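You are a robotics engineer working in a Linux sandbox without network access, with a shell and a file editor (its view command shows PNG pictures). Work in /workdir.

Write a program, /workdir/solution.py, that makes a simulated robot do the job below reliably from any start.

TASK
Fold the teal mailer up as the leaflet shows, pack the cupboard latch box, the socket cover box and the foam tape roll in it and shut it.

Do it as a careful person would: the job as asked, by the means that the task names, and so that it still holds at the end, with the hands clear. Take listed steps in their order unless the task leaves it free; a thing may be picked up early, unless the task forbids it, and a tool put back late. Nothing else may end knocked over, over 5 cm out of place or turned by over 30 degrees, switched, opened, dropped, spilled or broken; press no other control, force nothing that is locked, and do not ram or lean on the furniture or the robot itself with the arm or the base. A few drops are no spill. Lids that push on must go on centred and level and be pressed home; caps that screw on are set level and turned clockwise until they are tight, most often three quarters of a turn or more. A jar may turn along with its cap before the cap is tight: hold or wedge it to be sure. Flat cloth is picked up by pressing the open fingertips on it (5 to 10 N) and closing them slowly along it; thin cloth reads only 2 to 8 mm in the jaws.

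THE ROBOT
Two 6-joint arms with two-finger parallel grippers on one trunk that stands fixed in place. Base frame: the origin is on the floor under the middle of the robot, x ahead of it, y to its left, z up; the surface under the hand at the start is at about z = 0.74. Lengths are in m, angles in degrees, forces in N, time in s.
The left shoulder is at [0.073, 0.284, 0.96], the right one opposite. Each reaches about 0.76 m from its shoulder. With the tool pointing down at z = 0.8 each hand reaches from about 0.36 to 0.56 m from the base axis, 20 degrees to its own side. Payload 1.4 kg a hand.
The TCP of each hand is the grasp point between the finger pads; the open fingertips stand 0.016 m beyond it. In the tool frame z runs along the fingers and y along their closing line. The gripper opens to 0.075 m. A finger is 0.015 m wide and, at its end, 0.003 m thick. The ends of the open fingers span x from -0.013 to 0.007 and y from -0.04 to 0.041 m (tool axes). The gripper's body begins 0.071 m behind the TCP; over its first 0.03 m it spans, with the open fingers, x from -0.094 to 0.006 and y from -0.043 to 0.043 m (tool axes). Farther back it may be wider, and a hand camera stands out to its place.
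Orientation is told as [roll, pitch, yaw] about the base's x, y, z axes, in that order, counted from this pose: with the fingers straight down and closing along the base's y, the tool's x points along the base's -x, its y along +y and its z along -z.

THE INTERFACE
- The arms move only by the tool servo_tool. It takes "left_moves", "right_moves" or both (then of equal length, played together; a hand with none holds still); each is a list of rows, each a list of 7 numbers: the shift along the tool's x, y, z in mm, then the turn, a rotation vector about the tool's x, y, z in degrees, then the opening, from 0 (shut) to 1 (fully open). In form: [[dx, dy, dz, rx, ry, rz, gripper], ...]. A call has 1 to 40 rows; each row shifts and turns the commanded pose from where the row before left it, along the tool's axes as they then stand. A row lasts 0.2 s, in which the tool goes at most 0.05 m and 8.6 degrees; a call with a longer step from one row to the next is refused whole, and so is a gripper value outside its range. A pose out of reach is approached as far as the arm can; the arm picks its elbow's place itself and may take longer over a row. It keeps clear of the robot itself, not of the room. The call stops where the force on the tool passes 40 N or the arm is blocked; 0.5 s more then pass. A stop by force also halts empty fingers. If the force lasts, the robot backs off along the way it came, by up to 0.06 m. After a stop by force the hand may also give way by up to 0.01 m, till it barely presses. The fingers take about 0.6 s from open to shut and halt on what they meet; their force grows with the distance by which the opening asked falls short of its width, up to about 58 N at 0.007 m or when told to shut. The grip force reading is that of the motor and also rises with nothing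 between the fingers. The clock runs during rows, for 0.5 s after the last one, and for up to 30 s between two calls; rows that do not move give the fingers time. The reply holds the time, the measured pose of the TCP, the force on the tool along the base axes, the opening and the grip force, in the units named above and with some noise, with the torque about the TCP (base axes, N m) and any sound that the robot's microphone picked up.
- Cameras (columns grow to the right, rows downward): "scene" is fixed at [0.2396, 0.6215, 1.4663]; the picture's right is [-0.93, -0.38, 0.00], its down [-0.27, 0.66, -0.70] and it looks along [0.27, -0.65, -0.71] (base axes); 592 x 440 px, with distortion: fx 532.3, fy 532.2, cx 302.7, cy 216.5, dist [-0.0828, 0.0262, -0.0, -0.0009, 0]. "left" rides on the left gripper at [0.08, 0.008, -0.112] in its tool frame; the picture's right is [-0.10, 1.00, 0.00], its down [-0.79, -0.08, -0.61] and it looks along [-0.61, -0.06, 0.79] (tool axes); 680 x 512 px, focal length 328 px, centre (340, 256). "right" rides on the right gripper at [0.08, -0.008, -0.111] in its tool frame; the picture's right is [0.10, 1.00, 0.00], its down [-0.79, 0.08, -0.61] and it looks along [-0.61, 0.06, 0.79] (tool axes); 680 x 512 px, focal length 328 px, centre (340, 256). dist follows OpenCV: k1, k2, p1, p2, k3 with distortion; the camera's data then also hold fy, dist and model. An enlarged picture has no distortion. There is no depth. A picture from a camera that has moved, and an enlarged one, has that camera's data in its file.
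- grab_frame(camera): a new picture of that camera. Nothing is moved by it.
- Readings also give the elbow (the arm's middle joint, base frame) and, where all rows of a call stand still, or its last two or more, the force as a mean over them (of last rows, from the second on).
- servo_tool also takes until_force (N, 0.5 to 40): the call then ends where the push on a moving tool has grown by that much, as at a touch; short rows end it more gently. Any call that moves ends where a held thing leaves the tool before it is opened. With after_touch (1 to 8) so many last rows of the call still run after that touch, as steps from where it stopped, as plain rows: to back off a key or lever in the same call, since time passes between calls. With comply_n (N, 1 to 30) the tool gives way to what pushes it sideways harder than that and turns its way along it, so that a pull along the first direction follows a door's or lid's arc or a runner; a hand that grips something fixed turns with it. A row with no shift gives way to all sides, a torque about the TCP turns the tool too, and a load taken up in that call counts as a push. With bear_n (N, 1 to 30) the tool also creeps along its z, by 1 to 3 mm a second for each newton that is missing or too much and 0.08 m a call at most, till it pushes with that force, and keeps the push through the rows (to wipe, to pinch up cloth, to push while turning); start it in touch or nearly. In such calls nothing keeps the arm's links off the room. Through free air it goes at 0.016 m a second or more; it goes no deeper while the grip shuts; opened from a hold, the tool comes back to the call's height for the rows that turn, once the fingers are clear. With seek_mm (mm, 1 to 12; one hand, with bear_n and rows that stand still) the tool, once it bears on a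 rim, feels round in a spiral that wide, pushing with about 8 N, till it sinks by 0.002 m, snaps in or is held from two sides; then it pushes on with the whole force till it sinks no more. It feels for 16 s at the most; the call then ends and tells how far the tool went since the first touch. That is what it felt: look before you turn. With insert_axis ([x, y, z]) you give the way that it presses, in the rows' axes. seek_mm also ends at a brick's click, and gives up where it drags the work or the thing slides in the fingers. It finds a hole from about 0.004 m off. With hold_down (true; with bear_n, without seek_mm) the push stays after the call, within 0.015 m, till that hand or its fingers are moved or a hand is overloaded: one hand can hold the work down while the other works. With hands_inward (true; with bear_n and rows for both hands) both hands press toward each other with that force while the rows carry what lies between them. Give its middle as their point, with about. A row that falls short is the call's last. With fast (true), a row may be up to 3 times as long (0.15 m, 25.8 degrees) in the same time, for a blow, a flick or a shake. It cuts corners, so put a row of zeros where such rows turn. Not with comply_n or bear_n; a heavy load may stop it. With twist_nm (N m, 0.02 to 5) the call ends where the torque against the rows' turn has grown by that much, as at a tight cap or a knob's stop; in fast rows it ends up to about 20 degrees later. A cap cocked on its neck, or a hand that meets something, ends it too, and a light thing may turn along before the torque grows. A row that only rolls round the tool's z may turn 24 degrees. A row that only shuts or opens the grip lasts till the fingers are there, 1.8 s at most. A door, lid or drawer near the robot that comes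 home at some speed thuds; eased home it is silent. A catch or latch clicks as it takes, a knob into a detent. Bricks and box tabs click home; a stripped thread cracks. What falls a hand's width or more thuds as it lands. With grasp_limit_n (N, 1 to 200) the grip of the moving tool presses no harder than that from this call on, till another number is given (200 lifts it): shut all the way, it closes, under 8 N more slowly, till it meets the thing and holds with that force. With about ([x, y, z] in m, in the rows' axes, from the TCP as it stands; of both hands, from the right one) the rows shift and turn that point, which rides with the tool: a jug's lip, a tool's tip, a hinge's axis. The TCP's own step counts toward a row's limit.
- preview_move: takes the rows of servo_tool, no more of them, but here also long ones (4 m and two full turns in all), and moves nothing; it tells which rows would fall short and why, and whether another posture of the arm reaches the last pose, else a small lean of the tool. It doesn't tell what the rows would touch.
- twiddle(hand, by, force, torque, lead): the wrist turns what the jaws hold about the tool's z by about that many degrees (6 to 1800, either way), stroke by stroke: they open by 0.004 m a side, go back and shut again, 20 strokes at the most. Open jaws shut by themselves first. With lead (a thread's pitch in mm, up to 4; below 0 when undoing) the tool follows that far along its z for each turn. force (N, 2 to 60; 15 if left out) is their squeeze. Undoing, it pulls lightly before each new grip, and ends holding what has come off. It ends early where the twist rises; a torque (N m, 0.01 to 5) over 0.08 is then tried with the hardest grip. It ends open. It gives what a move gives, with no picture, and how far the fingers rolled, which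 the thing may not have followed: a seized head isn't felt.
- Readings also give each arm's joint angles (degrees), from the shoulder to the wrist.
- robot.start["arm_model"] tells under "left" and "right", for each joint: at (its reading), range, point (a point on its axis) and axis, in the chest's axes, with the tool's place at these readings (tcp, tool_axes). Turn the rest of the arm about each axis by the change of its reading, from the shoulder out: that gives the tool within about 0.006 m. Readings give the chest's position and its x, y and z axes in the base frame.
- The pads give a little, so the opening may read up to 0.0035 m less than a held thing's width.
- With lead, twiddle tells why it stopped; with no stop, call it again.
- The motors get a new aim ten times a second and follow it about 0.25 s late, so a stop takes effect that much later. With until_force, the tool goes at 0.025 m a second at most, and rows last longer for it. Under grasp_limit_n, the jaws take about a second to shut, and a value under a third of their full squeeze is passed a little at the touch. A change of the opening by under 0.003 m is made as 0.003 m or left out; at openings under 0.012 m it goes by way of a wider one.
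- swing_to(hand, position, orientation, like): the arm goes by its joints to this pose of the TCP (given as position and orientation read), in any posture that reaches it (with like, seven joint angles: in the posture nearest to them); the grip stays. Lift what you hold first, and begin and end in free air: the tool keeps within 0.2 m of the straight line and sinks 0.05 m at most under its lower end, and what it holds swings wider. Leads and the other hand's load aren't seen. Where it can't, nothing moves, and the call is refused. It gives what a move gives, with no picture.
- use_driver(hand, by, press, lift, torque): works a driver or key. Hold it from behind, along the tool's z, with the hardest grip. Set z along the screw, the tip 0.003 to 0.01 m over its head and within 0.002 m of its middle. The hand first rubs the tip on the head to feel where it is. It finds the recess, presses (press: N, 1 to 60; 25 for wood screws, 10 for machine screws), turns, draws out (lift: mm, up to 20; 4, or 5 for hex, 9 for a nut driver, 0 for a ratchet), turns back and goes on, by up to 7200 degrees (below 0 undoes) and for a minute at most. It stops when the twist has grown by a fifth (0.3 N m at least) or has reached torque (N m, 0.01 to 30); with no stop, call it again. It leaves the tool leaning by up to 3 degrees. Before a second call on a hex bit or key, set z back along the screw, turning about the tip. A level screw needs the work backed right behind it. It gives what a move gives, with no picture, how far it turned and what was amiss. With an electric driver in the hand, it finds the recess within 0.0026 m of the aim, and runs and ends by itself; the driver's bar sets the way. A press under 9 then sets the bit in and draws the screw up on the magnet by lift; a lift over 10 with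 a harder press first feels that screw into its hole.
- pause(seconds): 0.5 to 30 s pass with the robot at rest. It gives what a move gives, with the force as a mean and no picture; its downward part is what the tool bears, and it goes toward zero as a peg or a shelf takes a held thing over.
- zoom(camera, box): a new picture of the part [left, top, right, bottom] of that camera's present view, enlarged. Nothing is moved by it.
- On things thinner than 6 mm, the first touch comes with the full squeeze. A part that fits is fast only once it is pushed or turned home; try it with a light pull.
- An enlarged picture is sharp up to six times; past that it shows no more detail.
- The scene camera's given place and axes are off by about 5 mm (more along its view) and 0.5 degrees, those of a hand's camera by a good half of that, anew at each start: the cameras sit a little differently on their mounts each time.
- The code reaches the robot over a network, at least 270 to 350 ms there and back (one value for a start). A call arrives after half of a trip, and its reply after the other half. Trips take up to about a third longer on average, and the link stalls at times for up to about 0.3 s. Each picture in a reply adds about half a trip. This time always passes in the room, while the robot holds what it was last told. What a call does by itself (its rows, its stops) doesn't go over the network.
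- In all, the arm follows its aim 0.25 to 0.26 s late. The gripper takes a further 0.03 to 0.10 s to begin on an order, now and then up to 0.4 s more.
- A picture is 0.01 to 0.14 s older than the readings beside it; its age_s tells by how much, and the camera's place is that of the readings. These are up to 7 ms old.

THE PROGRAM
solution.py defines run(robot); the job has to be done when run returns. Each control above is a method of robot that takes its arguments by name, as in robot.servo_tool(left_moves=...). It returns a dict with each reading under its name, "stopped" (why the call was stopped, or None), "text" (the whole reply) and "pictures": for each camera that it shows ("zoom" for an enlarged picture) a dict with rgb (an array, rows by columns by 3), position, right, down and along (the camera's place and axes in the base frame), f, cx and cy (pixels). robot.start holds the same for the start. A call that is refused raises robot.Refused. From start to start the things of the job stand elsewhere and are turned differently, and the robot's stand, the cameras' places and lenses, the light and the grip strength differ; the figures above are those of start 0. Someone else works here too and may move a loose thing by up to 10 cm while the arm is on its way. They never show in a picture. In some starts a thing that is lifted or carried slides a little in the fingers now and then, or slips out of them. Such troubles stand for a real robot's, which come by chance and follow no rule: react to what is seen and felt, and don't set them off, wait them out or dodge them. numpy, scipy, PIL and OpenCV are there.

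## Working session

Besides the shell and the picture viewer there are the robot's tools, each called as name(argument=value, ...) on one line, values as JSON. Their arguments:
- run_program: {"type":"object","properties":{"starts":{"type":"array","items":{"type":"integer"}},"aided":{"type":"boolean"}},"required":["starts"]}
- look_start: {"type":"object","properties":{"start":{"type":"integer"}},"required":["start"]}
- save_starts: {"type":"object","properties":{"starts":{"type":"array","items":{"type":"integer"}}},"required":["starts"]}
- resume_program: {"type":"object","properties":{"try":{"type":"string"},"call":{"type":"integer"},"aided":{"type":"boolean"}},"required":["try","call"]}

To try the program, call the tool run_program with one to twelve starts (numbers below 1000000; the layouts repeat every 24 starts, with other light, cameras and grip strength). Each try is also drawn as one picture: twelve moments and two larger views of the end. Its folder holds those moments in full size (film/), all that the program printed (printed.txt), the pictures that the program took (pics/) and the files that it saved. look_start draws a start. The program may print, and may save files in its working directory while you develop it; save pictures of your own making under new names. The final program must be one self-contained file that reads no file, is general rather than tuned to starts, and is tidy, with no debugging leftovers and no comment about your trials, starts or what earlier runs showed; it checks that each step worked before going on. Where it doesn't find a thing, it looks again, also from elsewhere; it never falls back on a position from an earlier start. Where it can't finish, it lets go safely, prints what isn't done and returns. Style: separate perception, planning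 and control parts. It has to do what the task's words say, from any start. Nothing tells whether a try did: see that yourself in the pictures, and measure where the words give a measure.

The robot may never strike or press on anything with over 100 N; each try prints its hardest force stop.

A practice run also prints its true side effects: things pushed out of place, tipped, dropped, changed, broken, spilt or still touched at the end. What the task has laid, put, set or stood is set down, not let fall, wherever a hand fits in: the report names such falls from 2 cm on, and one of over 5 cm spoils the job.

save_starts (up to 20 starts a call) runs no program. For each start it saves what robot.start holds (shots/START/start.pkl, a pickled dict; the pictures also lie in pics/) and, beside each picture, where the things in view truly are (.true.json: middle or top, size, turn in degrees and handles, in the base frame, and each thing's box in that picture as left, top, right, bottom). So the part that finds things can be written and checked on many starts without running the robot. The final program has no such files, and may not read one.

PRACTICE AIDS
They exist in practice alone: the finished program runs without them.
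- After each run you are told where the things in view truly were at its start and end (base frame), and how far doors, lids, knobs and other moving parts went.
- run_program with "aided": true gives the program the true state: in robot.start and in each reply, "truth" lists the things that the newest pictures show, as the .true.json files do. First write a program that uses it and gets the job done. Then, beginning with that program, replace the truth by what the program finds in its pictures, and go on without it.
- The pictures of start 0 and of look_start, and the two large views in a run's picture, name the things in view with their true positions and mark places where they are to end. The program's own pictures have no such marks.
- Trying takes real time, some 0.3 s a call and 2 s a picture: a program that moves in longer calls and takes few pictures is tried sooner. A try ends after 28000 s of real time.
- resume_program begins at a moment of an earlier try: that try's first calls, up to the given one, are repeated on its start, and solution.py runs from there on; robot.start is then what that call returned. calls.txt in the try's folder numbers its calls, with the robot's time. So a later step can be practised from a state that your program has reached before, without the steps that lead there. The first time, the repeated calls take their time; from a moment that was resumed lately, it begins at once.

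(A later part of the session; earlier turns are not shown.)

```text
truly, at the end (base frame, m): teal mailer middle [0.421, -0.045, 0.741], turned -92.0 degrees; cupboard latch box middle [0.386, 0.488, 0.749], turned -179.0 degrees; teal mailer inside top [0.425, -0.045, 0.743], turned -92.0 degrees; socket cover box middle [0.508, -0.487, 0.748], turned -1.0 degrees; foam tape roll middle [0.389, -0.487, 0.748], turned -8.0 degrees; teal mailer right inner wall middle [0.415, -0.254, 0.742], turned to -0.0 degrees (shut 90.0, open 0.0); teal mailer right wall top middle [0.416, -0.215, 0.742], turned to 0.0 degrees (shut 90.0, open 0.0); teal mailer right lid wing middle [0.494, -0.156, 0.864], turned to -0.0 degrees (shut 90.0, open 0.0); teal mailer right front ear middle [0.384, -0.132, 0.779], turned to 94.1 degrees (shut 90.0, open 0.0); teal mailer right outer wall middle [0.417, -0.175, 0.742], turned to 0.4 degrees (shut 90.0, open 0.0); teal mailer right back ear middle [0.455, -0.135, 0.78], turned to 92.6 degrees (shut 90.0, open 0.0); teal mailer left wall top middle [0.425, 0.095, 0.802], turned to 2.8 degrees (shut 90.0, open 0.0); teal mailer left inner wall middle [0.425, 0.076, 0.833], turned to 72.1 degrees (shut 90.0, open 0.0); teal mailer left outer wall middle [0.425, 0.071, 0.77], turned to 51.9 degrees (shut 90.0, open 0.0); teal mailer left lid wing middle [0.501, 0.062, 0.864], turned to -1.1 degrees (shut 90.0, open 0.0); teal mailer front wall middle [0.363, -0.043, 0.777], turned to 82.5 degrees (shut 90.0, open 0.0)
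truly, parts that move: teal mailer front wall turns from 90 (shut) to 0 (open) degrees: 0 at the start, 0 to 144.2 on the way, 82.5 at the end; teal mailer right front ear turns from 90 (shut) to 0 (open) degrees: -0 at the start, -16.7 to 161.1 on the way, 94.1 at the end; teal mailer left front ear turns from 90 (shut) to 0 (open) degrees: -0 at the start, -16.7 to 165.5 on the way, 98.7 at the end; teal mailer right outer wall turns from 90 (shut) to 0 (open) degrees: -0 at the start, -0 to 1.6 on the way, 0.4 at the end; teal mailer right inner wall turns from 90 (shut) to 0 (open) degrees: 0 at the start, 0 to 0.1 on the way, -0 at the end; teal mailer right wall top turns from 90 (shut) to 0 (open) degrees: 0 at the start, -0.2 to 0 on the way, 0 at the end; teal mailer left outer wall turns from 90 (shut) to 0 (open) degrees: -0 at the start, -0 to 91.9 on the way, 51.9 at the end; teal mailer left wall top turns from 90 (shut) to 0 (open) degrees: 0 at the start, -11.7 to 69.5 on the way, 2.8 at the end
1022 TROUBLE 637 stopped in row 14 (right hand): the force on the tool passed its limit at 40 N
1092 TROUBLE 681 stopped in row 17 (left hand): the force on the tool passed its limit at 40 N
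1164 TROUBLE 725 stopped in row 16 (right hand): the force on the tool passed its limit at 40 N
1235 TROUBLE 770 stopped in row 16 (right hand): the force on the tool passed its limit at 40 N
1237 TROUBLE 772 stopped in row 1 (left hand): the force on the tool passed its limit at 40 N
1252 TROUBLE 785 could not lock the left side wall
1252 FAILED in 9

start 7: the program ran to its end; ended at 1221 s after 773 calls; force stops 6, the hardest at 40 N; side effects: none; picture: runs/068_start7/film.png
truly, at the start (base frame, m): teal mailer middle [0.429, -0.135, 0.741], turned -151.0 degrees; cupboard latch box middle [0.437, 0.241, 0.749], turned -150.0 degrees; teal mailer inside top [0.431, -0.138, 0.743], turned -151.0 degrees; socket cover box middle [0.269, -0.389, 0.748], turned -3.0 degrees; foam tape roll middle [0.451, -0.472, 0.748], turned -57.0 degrees; teal mailer right wall top middle [0.28, -0.217, 0.741], turned to 0.0 degrees (shut 90.0, open 0.0); teal mailer right inner wall middle [0.246, -0.236, 0.741], turned to 0.0 degrees (shut 90.0, open 0.0); teal mailer right outer wall middle [0.315, -0.198, 0.741], turned to -0.0 degrees (shut 90.0, open 0.0); teal mailer right back ear middle [0.372, -0.268, 0.741], turned to 0.0 degrees (shut 90.0, open 0.0); teal mailer right front ear middle [0.286, -0.112, 0.741], turned to -0.0 degrees (shut 90.0, open 0.0); teal mailer front wall middle [0.385, -0.056, 0.741], turned to 0.0 degrees (shut 90.0, open 0.0); teal mailer right lid wing middle [0.42, -0.344, 0.741], turned to 0.0 degrees (shut 90.0, open 0.0); teal mailer back wall middle [0.473, -0.214, 0.741], turned to -0.0 degrees (shut 90.0, open 0.0); teal mailer left front ear middle [0.486, -0.002, 0.741], turned to -0.0 degrees (shut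 90.0, open 0.0); teal mailer lid middle [0.516, -0.292, 0.741], turned to -0.0 degrees (shut 90.0, open 0.0); teal mailer left outer wall middle [0.543, -0.072, 0.741], turned to -0.0 degrees (shut 90.0, open 0.0)
truly, at the end (base frame, m): teal mailer middle [0.425, -0.057, 0.741], turned -94.0 degrees; cupboard latch box middle [0.389, 0.439, 0.749], turned -179.0 degrees; teal mailer inside top [0.429, -0.057, 0.743], turned -94.0 degrees; socket cover box middle [0.329, -0.485, 0.748], turned 1.0 degrees; foam tape roll middle [0.451, -0.472, 0.748], turned -57.0 degrees; teal mailer front wall middle [0.366, -0.053, 0.777], turned to 82.2 degrees (shut 90.0, open 0.0); teal mailer left front ear middle [0.396, 0.032, 0.779], turned to 98.1 degrees (shut 90.0, open 0.0); teal mailer left inner wall middle [0.434, 0.061, 0.832], turned to 73.8 degrees (shut 90.0, open 0.0); teal mailer lid middle [0.495, -0.063, 0.866], turned to -0.6 degrees (shut 90.0, open 0.0); teal mailer right front ear middle [0.383, -0.141, 0.779], turned to 96.4 degrees (shut 90.0, open 0.0); teal mailer tuck flap middle [0.506, -0.063, 0.95], turned to -0.6 degrees (shut 90.0, open 0.0); teal mailer left back ear middle [0.466, 0.026, 0.779], turned to 99.2 degrees (shut 90.0, open 0.0); teal mailer back wall middle [0.483, -0.062, 0.778], turned to 82.8 degrees (shut 90.0, open 0.0); teal mailer left wall top middle [0.435, 0.082, 0.802], turned to 4.5 degrees (shut 90.0, open 0.0); teal mailer left lid wing middle [0.502, 0.046, 0.865], turned to 0.9 degrees (shut 90.0, open 0.0); teal mailer left outer wall middle [0.433, 0.058, 0.771], turned to 52.4 degrees (shut 90.0, open 0.0)
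truly, parts that move: teal mailer right wall top turns from 90 (shut) to 0 (open) degrees: 0 at the start, -0.1 to 0 on the way, 0 at the end; teal mailer right inner wall turns from 90 (shut) to 0 (open) degrees: 0 at the start, -0.1 to 0.1 on the way, 0 at the end; teal mailer right outer wall turns from 90 (shut) to 0 (open) degrees: -0 at the start, -0 to 0.8 on the way, 0.1 at the end; teal mailer right back ear turns from 90 (shut) to 0 (open) degrees: 0 at the start, -15.3 to 158.2 on the way, 92.5 at the end; teal mailer right front ear turns from 90 (shut) to 0 (open) degrees: -0 at the start, -19.4 to 164.6 on the way, 96.4 at the end; teal mailer front wall turns from 90 (shut) to 0 (open) degrees: 0 at the start, 0 to 145.2 on the way, 82.2 at the end; teal mailer right lid wing turns from 90 (shut) to 0 (open) degrees: 0 at the start, 0 to 0 on the way, -0 at the end; teal mailer back wall turns from 90 (shut) to 0 (open) degrees: -0 at the start, -0 to 143.5 on the way, 82.8 at the end
220 TROUBLE 150 stopped in row 17 (right hand): the force on the tool passed its limit at 40 N
962 TROUBLE 615 stopped in row 14 (right hand): the force on the tool passed its limit at 40 N
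1032 TROUBLE 659 stopped in row 17 (right hand): the force on the tool passed its limit at 40 N
1122 TROUBLE 710 stopped in row 17 (right hand): the force on the tool passed its limit at 40 N
1199 TROUBLE 757 stopped in row 16 (right hand): the force on the tool passed its limit at 40 N
1201 TROUBLE 759 stopped in row 1 (left hand): the force on the tool passed its limit at 40 N
1221 TROUBLE 773 could not lock the left side wall
1221 FAILED in 9

start 8: the program ran to its end; ended at 1655 s after 1009 calls; force stops 5, the hardest at 40 N; side effects: none; picture: runs/068_start8/film.png
truly, at the start (base frame, m): teal mailer middle [0.338, -0.077, 0.741], turned -113.0 degrees; cupboard latch box middle [0.374, 0.323, 0.749], turned -86.0 degrees; teal mailer inside top [0.342, -0.079, 0.743], turned -113.0 degrees; socket cover box middle [0.646, -0.38, 0.748], turned -23.0 degrees; foam tape roll middle [0.426, -0.379, 0.748], turned 160.0 degrees; teal mailer left front ear middle [0.302, 0.063, 0.741], turned to -0.0 degrees (shut 90.0, open 0.0); teal mailer front wall middle [0.255, -0.041, 0.741], turned to -0.0 degrees (shut 90.0, open 0.0); teal mailer left outer wall middle [0.39, 0.042, 0.741], turned to -0.0 degrees (shut 90.0, open 0.0); teal mailer left wall top middle [0.406, 0.079, 0.741], turned to 0.0 degrees (shut 90.0, open 0.0); teal mailer left inner wall middle [0.421, 0.115, 0.741], turned to 0.0 degrees (shut 90.0, open 0.0); teal mailer right front ear middle [0.211, -0.146, 0.741], turned to -0.0 degrees (shut 90.0, open 0.0); teal mailer right wall top middle [0.271, -0.233, 0.741], turned to 0.0 degrees (shut 90.0, open 0.0); teal mailer left back ear middle [0.465, -0.008, 0.741], turned to 0.0 degrees (shut 90.0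, open 0.0); teal mailer right outer wall middle [0.287, -0.196, 0.741], turned to -0.0 degrees (shut 90.0, open 0.0); teal mailer right inner wall middle [0.255, -0.269, 0.741], turned to 0.0 degrees (shut 90.0, open 0.0); teal mailer right back ear middle [0.375, -0.217, 0.741], turned to 0.0 degrees (shut 90.0, open 0.0)
truly, at the end (base frame, m): teal mailer middle [0.415, -0.042, 0.741], turned -92.0 degrees; cupboard latch box middle [0.389, 0.485, 0.749], turned -178.0 degrees; teal mailer inside top [0.419, -0.042, 0.743], turned -92.0 degrees; socket cover box middle [0.388, -0.486, 0.748], turned 0.0 degrees; foam tape roll middle [0.508, -0.47, 0.748], turned 160.0 degrees; teal mailer front wall middle [0.356, -0.04, 0.777], turned to 81.3 degrees (shut 90.0, open 0.0); teal mailer lid middle [0.488, -0.045, 0.866], turned to 0.1 degrees (shut 90.0, open 0.0); teal mailer right front ear middle [0.376, -0.128, 0.78], turned to 96.7 degrees (shut 90.0, open 0.0); teal mailer left front ear middle [0.383, 0.048, 0.78], turned to 93.4 degrees (shut 90.0, open 0.0); teal mailer left inner wall middle [0.419, 0.07, 0.83], turned to 73.4 degrees (shut 90.0, open 0.0); teal mailer tuck flap middle [0.5, -0.045, 0.95], turned to -0.6 degrees (shut 90.0, open 0.0); teal mailer back wall middle [0.474, -0.044, 0.778], turned to 81.5 degrees (shut 90.0, open 0.0); teal mailer right back ear middle [0.447, -0.132, 0.78], turned to 93.4 degrees (shut 90.0, open 0.0); teal mailer right lid wing middle [0.483, -0.154, 0.865], turned to 0.2 degrees (shut 90.0, open 0.0); teal mailer left back ear middle [0.454, 0.044, 0.78], turned to 96.0 degrees (shut 90.0, open 0.0); teal mailer left lid wing middle [0.492, 0.064, 0.865], turned to -0.0 degrees (shut 90.0, open 0.0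)
truly, parts that move: teal mailer left front ear turns from 90 (shut) to 0 (open) degrees: -0 at the start, -14.8 to 166.9 on the way, 93.4 at the end; teal mailer front wall turns from 90 (shut) to 0 (open) degrees: -0 at the start, -0 to 143.6 on the way, 81.3 at the end; teal mailer left outer wall turns from 90 (shut) to 0 (open) degrees: -0 at the start, -0 to 93.9 on the way, 53.2 at the end; teal mailer left wall top turns from 90 (shut) to 0 (open) degrees: 0 at the start, -12.2 to 69.6 on the way, 12.8 at the end; teal mailer left inner wall turns from 90 (shut) to 0 (open) degrees: 0 at the start, 0 to 124.9 on the way, 73.4 at the end; teal mailer right front ear turns from 90 (shut) to 0 (open) degrees: -0 at the start, -14.8 to 164.7 on the way, 96.7 at the end; teal mailer right wall top turns from 90 (shut) to 0 (open) degrees: 0 at the start, -0.1 to 0.1 on the way, -0 at the end; teal mailer left back ear turns from 90 (shut) to 0 (open) degrees: 0 at the start, -11.7 to 161.1 on the way, 96 at the end
606 TROUBLE 362 stopped in row 23 (right hand): the force on the tool passed its limit at 40 N
655 TROUBLE 390 could not turn the blank
1416 TROUBLE 857 stopped in row 14 (right hand): the force on the tool passed its limit at 40 N
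1486 TROUBLE 901 stopped in row 13 (right hand): the force on the tool passed its limit at 40 N
1558 TROUBLE 946 stopped in row 17 (right hand): the force on the tool passed its limit at 40 N
1628 TROUBLE 990 stopped in row 16 (right hand): the force on the tool passed its limit at 40 N
1654 TROUBLE 1009 could not lock the left side wall
1654 FAILED in 9

start 11: the program ran to its end; ended at 1278 s after 827 calls; force stops 5, the hardest at 40 N; side effects: kit mailer left side is still touched; kit mailer left inner is still touched; picture: runs/068_start11/film.png
truly, at the start (base frame, m): teal mailer middle [0.332, -0.097, 0.741], turned -94.0 degrees; cupboard latch box middle [0.489, 0.179, 0.749], turned -131.0 degrees; teal mailer inside top [0.336, -0.098, 0.743], turned -94.0 degrees; socket cover box middle [0.398, -0.442, 0.748], turned 116.0 degrees; foam tape roll middle [0.598, -0.276, 0.748], turned 161.0 degrees; teal mailer right wall top middle [0.321, -0.267, 0.741], turned to 0.0 degrees (shut 90.0, open 0.0); teal mailer left front ear middle [0.251, 0.022, 0.741], turned to -0.0 degrees (shut 90.0, open 0.0); teal mailer right inner wall middle [0.318, -0.306, 0.741], turned to 0.0 degrees (shut 90.0, open 0.0); teal mailer right outer wall middle [0.323, -0.227, 0.741], turned to -0.0 degrees (shut 90.0, open 0.0); teal mailer left outer wall middle [0.341, 0.032, 0.741], turned to -0.0 degrees (shut 90.0, open 0.0); teal mailer right front ear middle [0.236, -0.205, 0.741], turned to -0.0 degrees (shut 90.0, open 0.0); teal mailer left wall top middle [0.343, 0.072, 0.741], turned to 0.0 degrees (shut 90.0, open 0.0); teal mailer front wall middle [0.242, -0.091, 0.741], turned to -0.0 degrees (shut 90.0, open 0.0);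 teal mailer left inner wall middle [0.346, 0.111, 0.741], turned to 0.0 degrees (shut 90.0, open 0.0); teal mailer right back ear middle [0.413, -0.217, 0.741], turned to 0.0 degrees (shut 90.0, open 0.0); teal mailer left back ear middle [0.429, 0.01, 0.741], turned to 0.0 degrees (shut 90.0, open 0.0)
truly, at the end (base frame, m): teal mailer middle [0.409, -0.008, 0.741], turned -92.0 degrees; cupboard latch box middle [0.387, 0.487, 0.749], turned -180.0 degrees; teal mailer inside top [0.413, -0.008, 0.743], turned -92.0 degrees; socket cover box middle [0.384, -0.485, 0.748], turned -180.0 degrees; foam tape roll middle [0.504, -0.481, 0.748], turned -22.0 degrees; teal mailer left inner wall middle [0.411, 0.056, 0.811], turned to 85.4 degrees (shut 90.0, open 0.0); teal mailer left wall top middle [0.412, 0.092, 0.817], turned to 25.9 degrees (shut 90.0, open 0.0); teal mailer left outer wall middle [0.412, 0.09, 0.778], turned to 83.8 degrees (shut 90.0, open 0.0); teal mailer left front ear middle [0.377, 0.079, 0.779], turned to 100.4 degrees (shut 90.0, open 0.0); teal mailer left back ear middle [0.449, 0.069, 0.779], turned to 121.0 degrees (shut 90.0, open 0.0); teal mailer back wall middle [0.467, -0.009, 0.778], turned to 83.2 degrees (shut 90.0, open 0.0); teal mailer right front ear middle [0.372, -0.093, 0.779], turned to 97.5 degrees (shut 90.0, open 0.0); teal mailer right back ear middle [0.441, -0.097, 0.779], turned to 92.9 degrees (shut 90.0, open 0.0); teal mailer front wall middle [0.351, -0.006, 0.777], turned to 83.0 degrees (shut 90.0, open 0.0); teal mailer right outer wall middle [0.405, -0.138, 0.742], turned to 0.2 degrees (shut 90.0, open 0.0); teal mailer left lid wing middle [0.481, 0.099, 0.865], turned to 0.9 degrees (shut 90.0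, open 0.0)
truly, parts that move: teal mailer right wall top turns from 90 (shut) to 0 (open) degrees: 0 at the start, -0.2 to 0 on the way, -0.1 at the end; teal mailer left front ear turns from 90 (shut) to 0 (open) degrees: -0 at the start, -10 to 166.1 on the way, 100.4 at the end; teal mailer right inner wall turns from 90 (shut) to 0 (open) degrees: 0 at the start, -0.1 to 0.1 on the way, -0.1 at the end; teal mailer right outer wall turns from 90 (shut) to 0 (open) degrees: -0 at the start, -0 to 0.4 on the way, 0.2 at the end; teal mailer left outer wall turns from 90 (shut) to 0 (open) degrees: -0 at the start, -0 to 93.2 on the way, 83.8 at the end; teal mailer right front ear turns from 90 (shut) to 0 (open) degrees: -0 at the start, -10 to 166.1 on the way, 97.5 at the end; teal mailer left wall top turns from 90 (shut) to 0 (open) degrees: 0 at the start, -0.1 to 69.5 on the way, 25.9 at the end; teal mailer front wall turns from 90 (shut) to 0 (open) degrees: -0 at the start, -0 to 141.3 on the way, 83 at the end
355 TROUBLE 228 stopped in row 10 (right hand): the force on the tool passed its limit at 40 N
664 TROUBLE 408 stopped in row 15 (left hand): the arm was blocked (hand on something outside)
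1057 TROUBLE 687 stopped in row 14 (right hand): the force on the tool passed its limit at 40 N
1136 TROUBLE 736 stopped in row 15 (right hand): the force on the tool passed its limit at 40 N
1204 TROUBLE 780 stopped in row 13 (right hand): the force on the tool passed its limit at 40 N
1278 TROUBLE 827 stopped in row 15 (right hand): the force on the tool passed its limit at 40 N
1278 FAILED in 9

start 13: the program ran to its end; ended at 1284 s after 835 calls; force stops 4, the hardest at 40 N; side effects: kit mailer left back ear is still touched; kit mailer left inner is still touched; picture: runs/068_start13/film.png
truly, at the start (base frame, m): teal mailer middle [0.295, -0.092, 0.741], turned -68.0 degrees; cupboard latch box middle [0.534, 0.312, 0.749], turned -70.0 degrees; teal mailer inside top [0.298, -0.091, 0.743], turned -68.0 degrees; socket cover box middle [0.541, -0.24, 0.748], turned 52.0 degrees; foam tape roll middle [0.257, -0.365, 0.748], turned 143.0 degrees; teal mailer left outer wall middle [0.246, 0.028, 0.741], turned to -0.0 degrees (shut 90.0, open 0.0); teal mailer left wall top middle [0.231, 0.065, 0.741], turned to 0.0 degrees (shut 90.0, open 0.0); teal mailer right outer wall middle [0.343, -0.213, 0.741], turned to -0.0 degrees (shut 90.0, open 0.0); teal mailer right wall top middle [0.358, -0.25, 0.741], turned to 0.0 degrees (shut 90.0, open 0.0); teal mailer left back ear middle [0.334, 0.047, 0.741], turned to 0.0 degrees (shut 90.0, open 0.0); teal mailer right front ear middle [0.255, -0.231, 0.741], turned to -0.0 degrees (shut 90.0, open 0.0); teal mailer left inner wall middle [0.216, 0.101, 0.741], turned to 0.0 degrees (shut 90.0, open 0.0); teal mailer right inner wall middle [0.373, -0.286, 0.741],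 turned to 0.0 degrees (shut 90.0, open 0.0); teal mailer left front ear middle [0.169, -0.02, 0.741], turned to -0.0 degrees (shut 90.0, open 0.0); teal mailer right back ear middle [0.42, -0.165, 0.741], turned to 0.0 degrees (shut 90.0, open 0.0); teal mailer left lid wing middle [0.419, 0.076, 0.741], turned to 0.0 degrees (shut 90.0, open 0.0)
truly, at the end (base frame, m): teal mailer middle [0.408, -0.004, 0.741], turned -91.0 degrees; cupboard latch box middle [0.393, 0.486, 0.749], turned -179.0 degrees; socket cover box middle [0.268, -0.486, 0.748], turned 1.0 degrees; foam tape roll middle [0.388, -0.486, 0.748], turned 143.0 degrees; teal mailer left back ear middle [0.461, 0.076, 0.783], turned to 110.4 degrees (shut 90.0, open 0.0); teal mailer left inner wall middle [0.41, 0.091, 0.817], turned to 93.7 degrees (shut 90.0, open 0.0); teal mailer right front ear middle [0.373, -0.09, 0.778], turned to 96.4 degrees (shut 90.0, open 0.0); teal mailer front wall middle [0.351, -0.002, 0.778], turned to 85.6 degrees (shut 90.0, open 0.0); teal mailer left lid wing middle [0.526, 0.102, 0.85], turned to -1.0 degrees (shut 90.0, open 0.0); teal mailer right back ear middle [0.456, -0.094, 0.784], turned to 92.6 degrees (shut 90.0, open 0.0); teal mailer left wall top middle [0.411, 0.126, 0.809], turned to 18.1 degrees (shut 90.0, open 0.0); teal mailer back wall middle [0.48, -0.006, 0.774], turned to 61.1 degrees (shut 90.0, open 0.0); teal mailer left outer wall middle [0.411, 0.107, 0.774], turned to 60.8 degrees (shut 90.0, open 0.0); teal mailer right outer wall middle [0.405, -0.134, 0.742], turned to 0.1 degrees (shut 90.0, open 0.0); teal mailer lid middle [0.523, -0.007, 0.851], turned to -0.4 degrees (shut 90.0, open 0.0); teal mailer left front ear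 middle [0.377, 0.083, 0.778], turned to 99.3 degrees (shut 90.0, open 0.0)
truly, parts that move: teal mailer left outer wall turns from 90 (shut) to 0 (open) degrees: -0 at the start, -0 to 92.1 on the way, 60.8 at the end; teal mailer left wall top turns from 90 (shut) to 0 (open) degrees: 0 at the start, -17 to 70.9 on the way, 18.1 at the end; teal mailer right outer wall turns from 90 (shut) to 0 (open) degrees: -0 at the start, -0 to 0.6 on the way, 0.1 at the end; teal mailer right wall top turns from 90 (shut) to 0 (open) degrees: 0 at the start, -0.1 to 0 on the way, -0 at the end; teal mailer left back ear turns from 90 (shut) to 0 (open) degrees: 0 at the start, -13.9 to 161.6 on the way, 110.4 at the end; teal mailer right front ear turns from 90 (shut) to 0 (open) degrees: -0 at the start, -17.2 to 164.5 on the way, 96.4 at the end; teal mailer left inner wall turns from 90 (shut) to 0 (open) degrees: 0 at the start, 0 to 125 on the way, 93.7 at the end; teal mailer right inner wall turns from 90 (shut) to 0 (open) degrees: 0 at the start, -0.1 to 0.1 on the way, -0.1 at the end
996 TROUBLE 639 stopped in row 14 (right hand): the force on the tool passed its limit at 40 N
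998 TROUBLE 641 stopped in row 1 (left hand): the force on the tool passed its limit at 40 N
1061 TROUBLE 680 stopped in row 17 (right hand): the force on the tool passed its limit at 40 N
1136 TROUBLE 733 stopped in row 11 (left hand): the arm was blocked (hand on something outside)
1209 TROUBLE 780 stopped in row 17 (left hand): the force on the tool passed its limit at 40 N
1226 TROUBLE 796 could not lock the left side wall
1284 TROUBLE 835 stopped in row 11 (left hand): the arm was blocked (hand on something outside)
1284 FAILED in 9

start 14: the program ran to its end; ended at 1033 s after 648 calls; force stops 2, the hardest at 43 N; side effects: kit mailer left inner is still touched; picture: runs/068_start14/film.png
truly, at the start (base frame, m): teal mailer middle [0.277, -0.155, 0.741], turned -106.0 degrees; cupboard latch box middle [0.423, 0.257, 0.749], turned 126.0 degrees; teal mailer inside top [0.281, -0.156, 0.743], turned -106.0 degrees; socket cover box middle [0.523, -0.365, 0.748], turned -102.0 degrees; foam tape roll middle [0.561, -0.473, 0.748], turned -120.0 degrees; teal mailer left front ear middle [0.223, -0.021, 0.741], turned to -0.0 degrees (shut 90.0, open 0.0); teal mailer left outer wall middle [0.313, -0.031, 0.741], turned to -0.0 degrees (shut 90.0, open 0.0); teal mailer left wall top middle [0.324, 0.008, 0.741], turned to 0.0 degrees (shut 90.0, open 0.0); teal mailer right back ear middle [0.33, -0.29, 0.741], turned to 0.0 degrees (shut 90.0, open 0.0); teal mailer left inner wall middle [0.335, 0.045, 0.741], turned to 0.0 degrees (shut 90.0, open 0.0); teal mailer right lid wing middle [0.418, -0.31, 0.741], turned to 0.0 degrees (shut 90.0, open 0.0); teal mailer right inner wall middle [0.218, -0.356, 0.741],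 turned to 0.0 degrees (shut 90.0, open 0.0); teal mailer right wall top middle [0.229, -0.318, 0.741], turned to 0.0 degrees (shut 90.0, open 0.0); teal mailer front wall middle [0.19, -0.13, 0.741], turned to -0.0 degrees (shut 90.0, open 0.0); teal mailer left back ear middle [0.394, -0.071, 0.741], turned to 0.0 degrees (shut 90.0, open 0.0); teal mailer right outer wall middle [0.24, -0.28, 0.741], turned to -0.0 degrees (shut 90.0, open 0.0)
truly, at the end (base frame, m): teal mailer middle [0.431, -0.053, 0.741], turned -94.0 degrees; cupboard latch box middle [0.389, 0.441, 0.749], turned 180.0 degrees; teal mailer inside top [0.435, -0.053, 0.743], turned -94.0 degrees; socket cover box middle [0.39, -0.486, 0.748], turned -180.0 degrees; foam tape roll middle [0.561, -0.473, 0.748], turned -120.0 degrees; teal mailer left inner wall middle [0.437, 0.031, 0.825], turned to 79.0 degrees (shut 90.0, open 0.0); teal mailer left wall top middle [0.44, 0.066, 0.814], turned to 17.2 degrees (shut 90.0, open 0.0); teal mailer front wall middle [0.374, -0.049, 0.778], turned to 84.2 degrees (shut 90.0, open 0.0); teal mailer left outer wall middle [0.439, 0.053, 0.776], turned to 69.8 degrees (shut 90.0, open 0.0); teal mailer left front ear middle [0.404, 0.035, 0.779], turned to 99.6 degrees (shut 90.0, open 0.0); teal mailer left back ear middle [0.481, 0.03, 0.783], turned to 98.8 degrees (shut 90.0, open 0.0); teal mailer back wall middle [0.498, -0.057, 0.776], turned to 70.4 degrees (shut 90.0, open 0.0); teal mailer right front ear middle [0.392, -0.139, 0.779], turned to 92.6 degrees (shut 90.0, open 0.0); teal mailer left lid wing middle [0.535, 0.049, 0.859], turned to 0.6 degrees (shut 90.0, open 0.0); teal mailer right back ear middle [0.468, -0.144, 0.783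], turned to 93.5 degrees (shut 90.0, open 0.0); teal mailer right outer wall middle [0.422, -0.182, 0.742], turned to 0.1 degrees (shut 90.0, open 0.0)
truly, parts that move: teal mailer left front ear turns from 90 (shut) to 0 (open) degrees: -0 at the start, -15 to 166.9 on the way, 99.6 at the end; teal mailer left outer wall turns from 90 (shut) to 0 (open) degrees: -0 at the start, -0 to 91.5 on the way, 69.8 at the end; teal mailer left wall top turns from 90 (shut) to 0 (open) degrees: 0 at the start, 0 to 69.6 on the way, 17.2 at the end; teal mailer right back ear turns from 90 (shut) to 0 (open) degrees: 0 at the start, -17.6 to 158.6 on the way, 93.5 at the end; teal mailer left inner wall turns from 90 (shut) to 0 (open) degrees: 0 at the start, 0 to 118.8 on the way, 79 at the end; teal mailer right lid wing turns from 90 (shut) to 0 (open) degrees: 0 at the start, 0 to 0.3 on the way, 0.2 at the end; teal mailer right inner wall turns from 90 (shut) to 0 (open) degrees: 0 at the start, 0 to 0.1 on the way, 0.1 at the end; teal mailer right wall top turns from 90 (shut) to 0 (open) degrees: 0 at the start, -0.1 to 0 on the way, 0 at the end
959 TROUBLE 599 stopped in row 6 (left hand): the force on the tool passed its limit at 43 N
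1031 TROUBLE 646 stopped in row 15 (right hand): the force on the tool passed its limit at 40 N
1033 FAILED in 9

start 15: the program ran to its end; ended at 1302 s after 812 calls; force stops 6, the hardest at 40 N; side effects: kit mailer left side is still touched; kit mailer left inner is still touched; picture: runs/068_start15/film.png
truly, at the start (base frame, m): teal mailer middle [0.385, 0.077, 0.741], turned -90.0 degrees; cupboard latch box middle [0.397, 0.43, 0.749], turned -92.0 degrees; teal mailer inside top [0.389, 0.077, 0.743], turned -90.0 degrees; socket cover box middle [0.492, -0.209, 0.748], turned 85.0 degrees; foam tape roll middle [0.298, -0.207, 0.748], turned 57.0 degrees; teal mailer right wall top middle [0.386, -0.093, 0.741], turned to 0.0 degrees (shut 90.0, open 0.0); teal mailer right inner wall middle [0.386, -0.132, 0.741], turned to 0.0 degrees (shut 90.0, open 0.0); teal mailer right front ear middle [0.297, -0.037, 0.741], turned to -0.0 degrees (shut 90.0, open 0.0); teal mailer right outer wall middle [0.386, -0.053, 0.741], turned to -0.0 degrees (shut 90.0, open 0.0); teal mailer left front ear middle [0.296, 0.191, 0.741], turned to -0.0 degrees (shut 90.0, open 0.0); teal mailer front wall middle [0.295, 0.077, 0.741], turned to -0.0 degrees (shut 90.0, open 0.0); teal mailer left outer wall middle [0.385, 0.207, 0.741], turned to -0.0 degrees (shut 90.0, open 0.0); teal mailer left wall top middle [0.385, 0.247, 0.741], turned to 0.0 degrees (shut 90.0, open 0.0); teal mailer right back ear middle [0.475, -0.037, 0.741], turned to 0.0 degrees (shut 90.0, open 0.0); teal mailer left inner wall middle [0.385, 0.286, 0.741], turned to 0.0 degrees (shut 90.0, open 0.0); teal mailer left back ear middle [0.474, 0.191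, 0.741], turned to 0.0 degrees (shut 90.0, open 0.0)
truly, at the end (base frame, m): teal mailer middle [0.409, -0.011, 0.741], turned -91.0 degrees; cupboard latch box middle [0.386, 0.489, 0.749], turned -180.0 degrees; teal mailer inside top [0.413, -0.012, 0.743], turned -91.0 degrees; socket cover box middle [0.388, -0.442, 0.748], turned 3.0 degrees; foam tape roll middle [0.508, -0.442, 0.748], turned 57.0 degrees; teal mailer left wall top middle [0.411, 0.083, 0.818], turned to 15.5 degrees (shut 90.0, open 0.0); teal mailer left inner wall middle [0.41, 0.048, 0.809], turned to 96.2 degrees (shut 90.0, open 0.0); teal mailer left outer wall middle [0.411, 0.083, 0.778], turned to 88.7 degrees (shut 90.0, open 0.0); teal mailer left front ear middle [0.374, 0.075, 0.78], turned to 99.0 degrees (shut 90.0, open 0.0); teal mailer left back ear middle [0.448, 0.063, 0.778], turned to 127.7 degrees (shut 90.0, open 0.0); teal mailer back wall middle [0.466, -0.013, 0.778], turned to 84.8 degrees (shut 90.0, open 0.0); teal mailer right back ear middle [0.44, -0.101, 0.779], turned to 92.7 degrees (shut 90.0, open 0.0); teal mailer front wall middle [0.348, -0.01, 0.777], turned to 80.3 degrees (shut 90.0, open 0.0); teal mailer right front ear middle [0.37, -0.098, 0.78], turned to 96.2 degrees (shut 90.0, open 0.0); teal mailer left lid wing middle [0.477, 0.096, 0.866], turned to -0.9 degrees (shut 90.0, open 0.0); teal mailer right outer wall middle [0.406, -0.141, 0.742], turned to 0.2 degrees (shut 90.0, open 0.0)
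truly, parts that move: teal mailer right wall top turns from 90 (shut) to 0 (open) degrees: 0 at the start, -0.2 to 0 on the way, -0.1 at the end; teal mailer right inner wall turns from 90 (shut) to 0 (open) degrees: 0 at the start, -0.1 to 0.1 on the way, -0.1 at the end; teal mailer right front ear turns from 90 (shut) to 0 (open) degrees: -0 at the start, -16.5 to 164.3 on the way, 96.2 at the end; teal mailer right outer wall turns from 90 (shut) to 0 (open) degrees: -0 at the start, -0 to 1.3 on the way, 0.2 at the end; teal mailer left front ear turns from 90 (shut) to 0 (open) degrees: -0 at the start, -16.5 to 165.6 on the way, 99 at the end; teal mailer front wall turns from 90 (shut) to 0 (open) degrees: -0 at the start, -0 to 144.1 on the way, 80.3 at the end; teal mailer left outer wall turns from 90 (shut) to 0 (open) degrees: -0 at the start, -0 to 93.5 on the way, 88.7 at the end; teal mailer left wall top turns from 90 (shut) to 0 (open) degrees: 0 at the start, -8.7 to 69.5 on the way, 15.5 at the end
808 TROUBLE 464 stopped in row 3 (right hand): the force on the tool passed its limit at 40 N
945 TROUBLE 566 stopped in row 1 (right hand): the force on the tool passed its limit at 40 N
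1062 TROUBLE 666 stopped in row 14 (right hand): the force on the tool passed its limit at 40 N
1149 TROUBLE 716 stopped in row 17 (right hand): the force on the tool passed its limit at 40 N
1229 TROUBLE 764 stopped in row 16 (right hand): the force on the tool passed its limit at 40 N
1246 TROUBLE 780 could not lock the left side wall
1302 TROUBLE 812 stopped in row 16 (right hand): the force on the tool passed its limit at 40 N
1302 FAILED in 9

start 18: the program ran to its end; ended at 1248 s after 774 calls; force stops 6, the hardest at 40 N; side effects: kit mailer is still touched; kit mailer left side is still touched; kit mailer left inner is still touched; picture: runs/068_start18/film.png
truly, at the start (base frame, m): teal mailer middle [0.444, -0.109, 0.741], turned -37.0 degrees; cupboard latch box middle [0.356, 0.271, 0.749], turned 126.0 degrees; teal mailer inside top [0.446, -0.105, 0.743], turned -37.0 degrees; socket cover box middle [0.597, -0.399, 0.748], turned -68.0 degrees; foam tape roll middle [0.366, -0.325, 0.748], turned 133.0 degrees; teal mailer front wall middle [0.389, -0.18, 0.741], turned to 0.0 degrees (shut 90.0, open 0.0); teal mailer left inner wall middle [0.277, 0.018, 0.741], turned to 0.0 degrees (shut 90.0, open 0.0); teal mailer left wall top middle [0.308, -0.006, 0.741], turned to 0.0 degrees (shut 90.0, open 0.0); teal mailer left front ear middle [0.299, -0.111, 0.741], turned to -0.0 degrees (shut 90.0, open 0.0); teal mailer left outer wall middle [0.34, -0.03, 0.741], turned to -0.0 degrees (shut 90.0, open 0.0); teal mailer right front ear middle [0.481, -0.248, 0.741], turned to -0.0 degrees (shut 90.0, open 0.0); teal mailer left back ear middle [0.406, 0.031, 0.741], turned to 0.0 degrees (shut 90.0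, open 0.0); teal mailer left lid wing middle [0.464, 0.1, 0.741], turned to 0.0 degrees (shut 90.0, open 0.0); teal mailer right outer wall middle [0.547, -0.187, 0.741], turned to -0.0 degrees (shut 90.0, open 0.0); teal mailer back wall middle [0.498, -0.036, 0.741], turned to -0.0 degrees (shut 90.0, open 0.0); teal mailer right wall top middle [0.579, -0.211, 0.741], turned to 0.0 degrees (shut 90.0, open 0.0)
truly, at the end (base frame, m): teal mailer middle [0.406, -0.001, 0.741], turned -90.0 degrees; cupboard latch box middle [0.389, 0.383, 0.749], turned 179.0 degrees; teal mailer inside top [0.41, -0.001, 0.743], turned -90.0 degrees; socket cover box middle [0.382, -0.487, 0.748], turned 0.0 degrees; foam tape roll middle [0.502, -0.488, 0.748], turned 134.0 degrees; teal mailer left inner wall middle [0.405, 0.056, 0.808], turned to 107.3 degrees (shut 90.0, open 0.0); teal mailer left front ear middle [0.369, 0.084, 0.779], turned to 102.0 degrees (shut 90.0, open 0.0); teal mailer left outer wall middle [0.405, 0.091, 0.778], turned to 91.7 degrees (shut 90.0, open 0.0); teal mailer right back ear middle [0.44, -0.089, 0.779], turned to 95.0 degrees (shut 90.0, open 0.0); teal mailer left back ear middle [0.446, 0.072, 0.778], turned to 135.6 degrees (shut 90.0, open 0.0); teal mailer right front ear middle [0.371, -0.089, 0.779], turned to 96.1 degrees (shut 90.0, open 0.0); teal mailer back wall middle [0.463, -0.001, 0.778], turned to 84.7 degrees (shut 90.0, open 0.0); teal mailer front wall middle [0.347, -0.001, 0.777], turned to 82.1 degrees (shut 90.0, open 0.0); teal mailer right outer wall middle [0.406, -0.131, 0.742], turned to 0.1 degrees (shut 90.0, open 0.0); teal mailer left lid wing middle [0.471, 0.108, 0.866], turned to 0.5 degrees (shut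 90.0, open 0.0); teal mailer lid middle [0.472, -0.001, 0.866], turned to -0.6 degrees (shut 90.0, open 0.0)
truly, parts that move: teal mailer front wall turns from 90 (shut) to 0 (open) degrees: 0 at the start, 0 to 143.4 on the way, 82.1 at the end; teal mailer left inner wall turns from 90 (shut) to 0 (open) degrees: 0 at the start, -0.2 to 133.6 on the way, 107.3 at the end; teal mailer left wall top turns from 90 (shut) to 0 (open) degrees: 0 at the start, -21.4 to 69.4 on the way, 1 at the end; teal mailer left front ear turns from 90 (shut) to 0 (open) degrees: -0 at the start, -14.4 to 165 on the way, 102 at the end; teal mailer left outer wall turns from 90 (shut) to 0 (open) degrees: -0 at the start, -0 to 93 on the way, 91.7 at the end; teal mailer right front ear turns from 90 (shut) to 0 (open) degrees: -0 at the start, -14.4 to 163.9 on the way, 96.1 at the end; teal mailer left back ear turns from 90 (shut) to 0 (open) degrees: 0 at the start, -12.1 to 167.5 on the way, 135.6 at the end; teal mailer left lid wing turns from 90 (shut) to 0 (open) degrees: 0 at the start, 0 to 3.5 on the way, 0.5 at the end
886 TROUBLE 534 stopped in row 1 (right hand): the force on the tool passed its limit at 40 N
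1013 TROUBLE 634 stopped in row 14 (left hand): the force on the tool passed its limit at 40 N
1090 TROUBLE 681 stopped in row 18 (right hand): the force on the tool passed its limit at 40 N
1093 TROUBLE 683 stopped in row 1 (left hand): the force on the tool passed its limit at 40 N
1169 TROUBLE 727 stopped in row 18 (right hand): the force on the tool passed its limit at 40 N
1247 TROUBLE 774 stopped in row 16 (right hand): the force on the tool passed its limit at 40 N
1247 FAILED in 9
```

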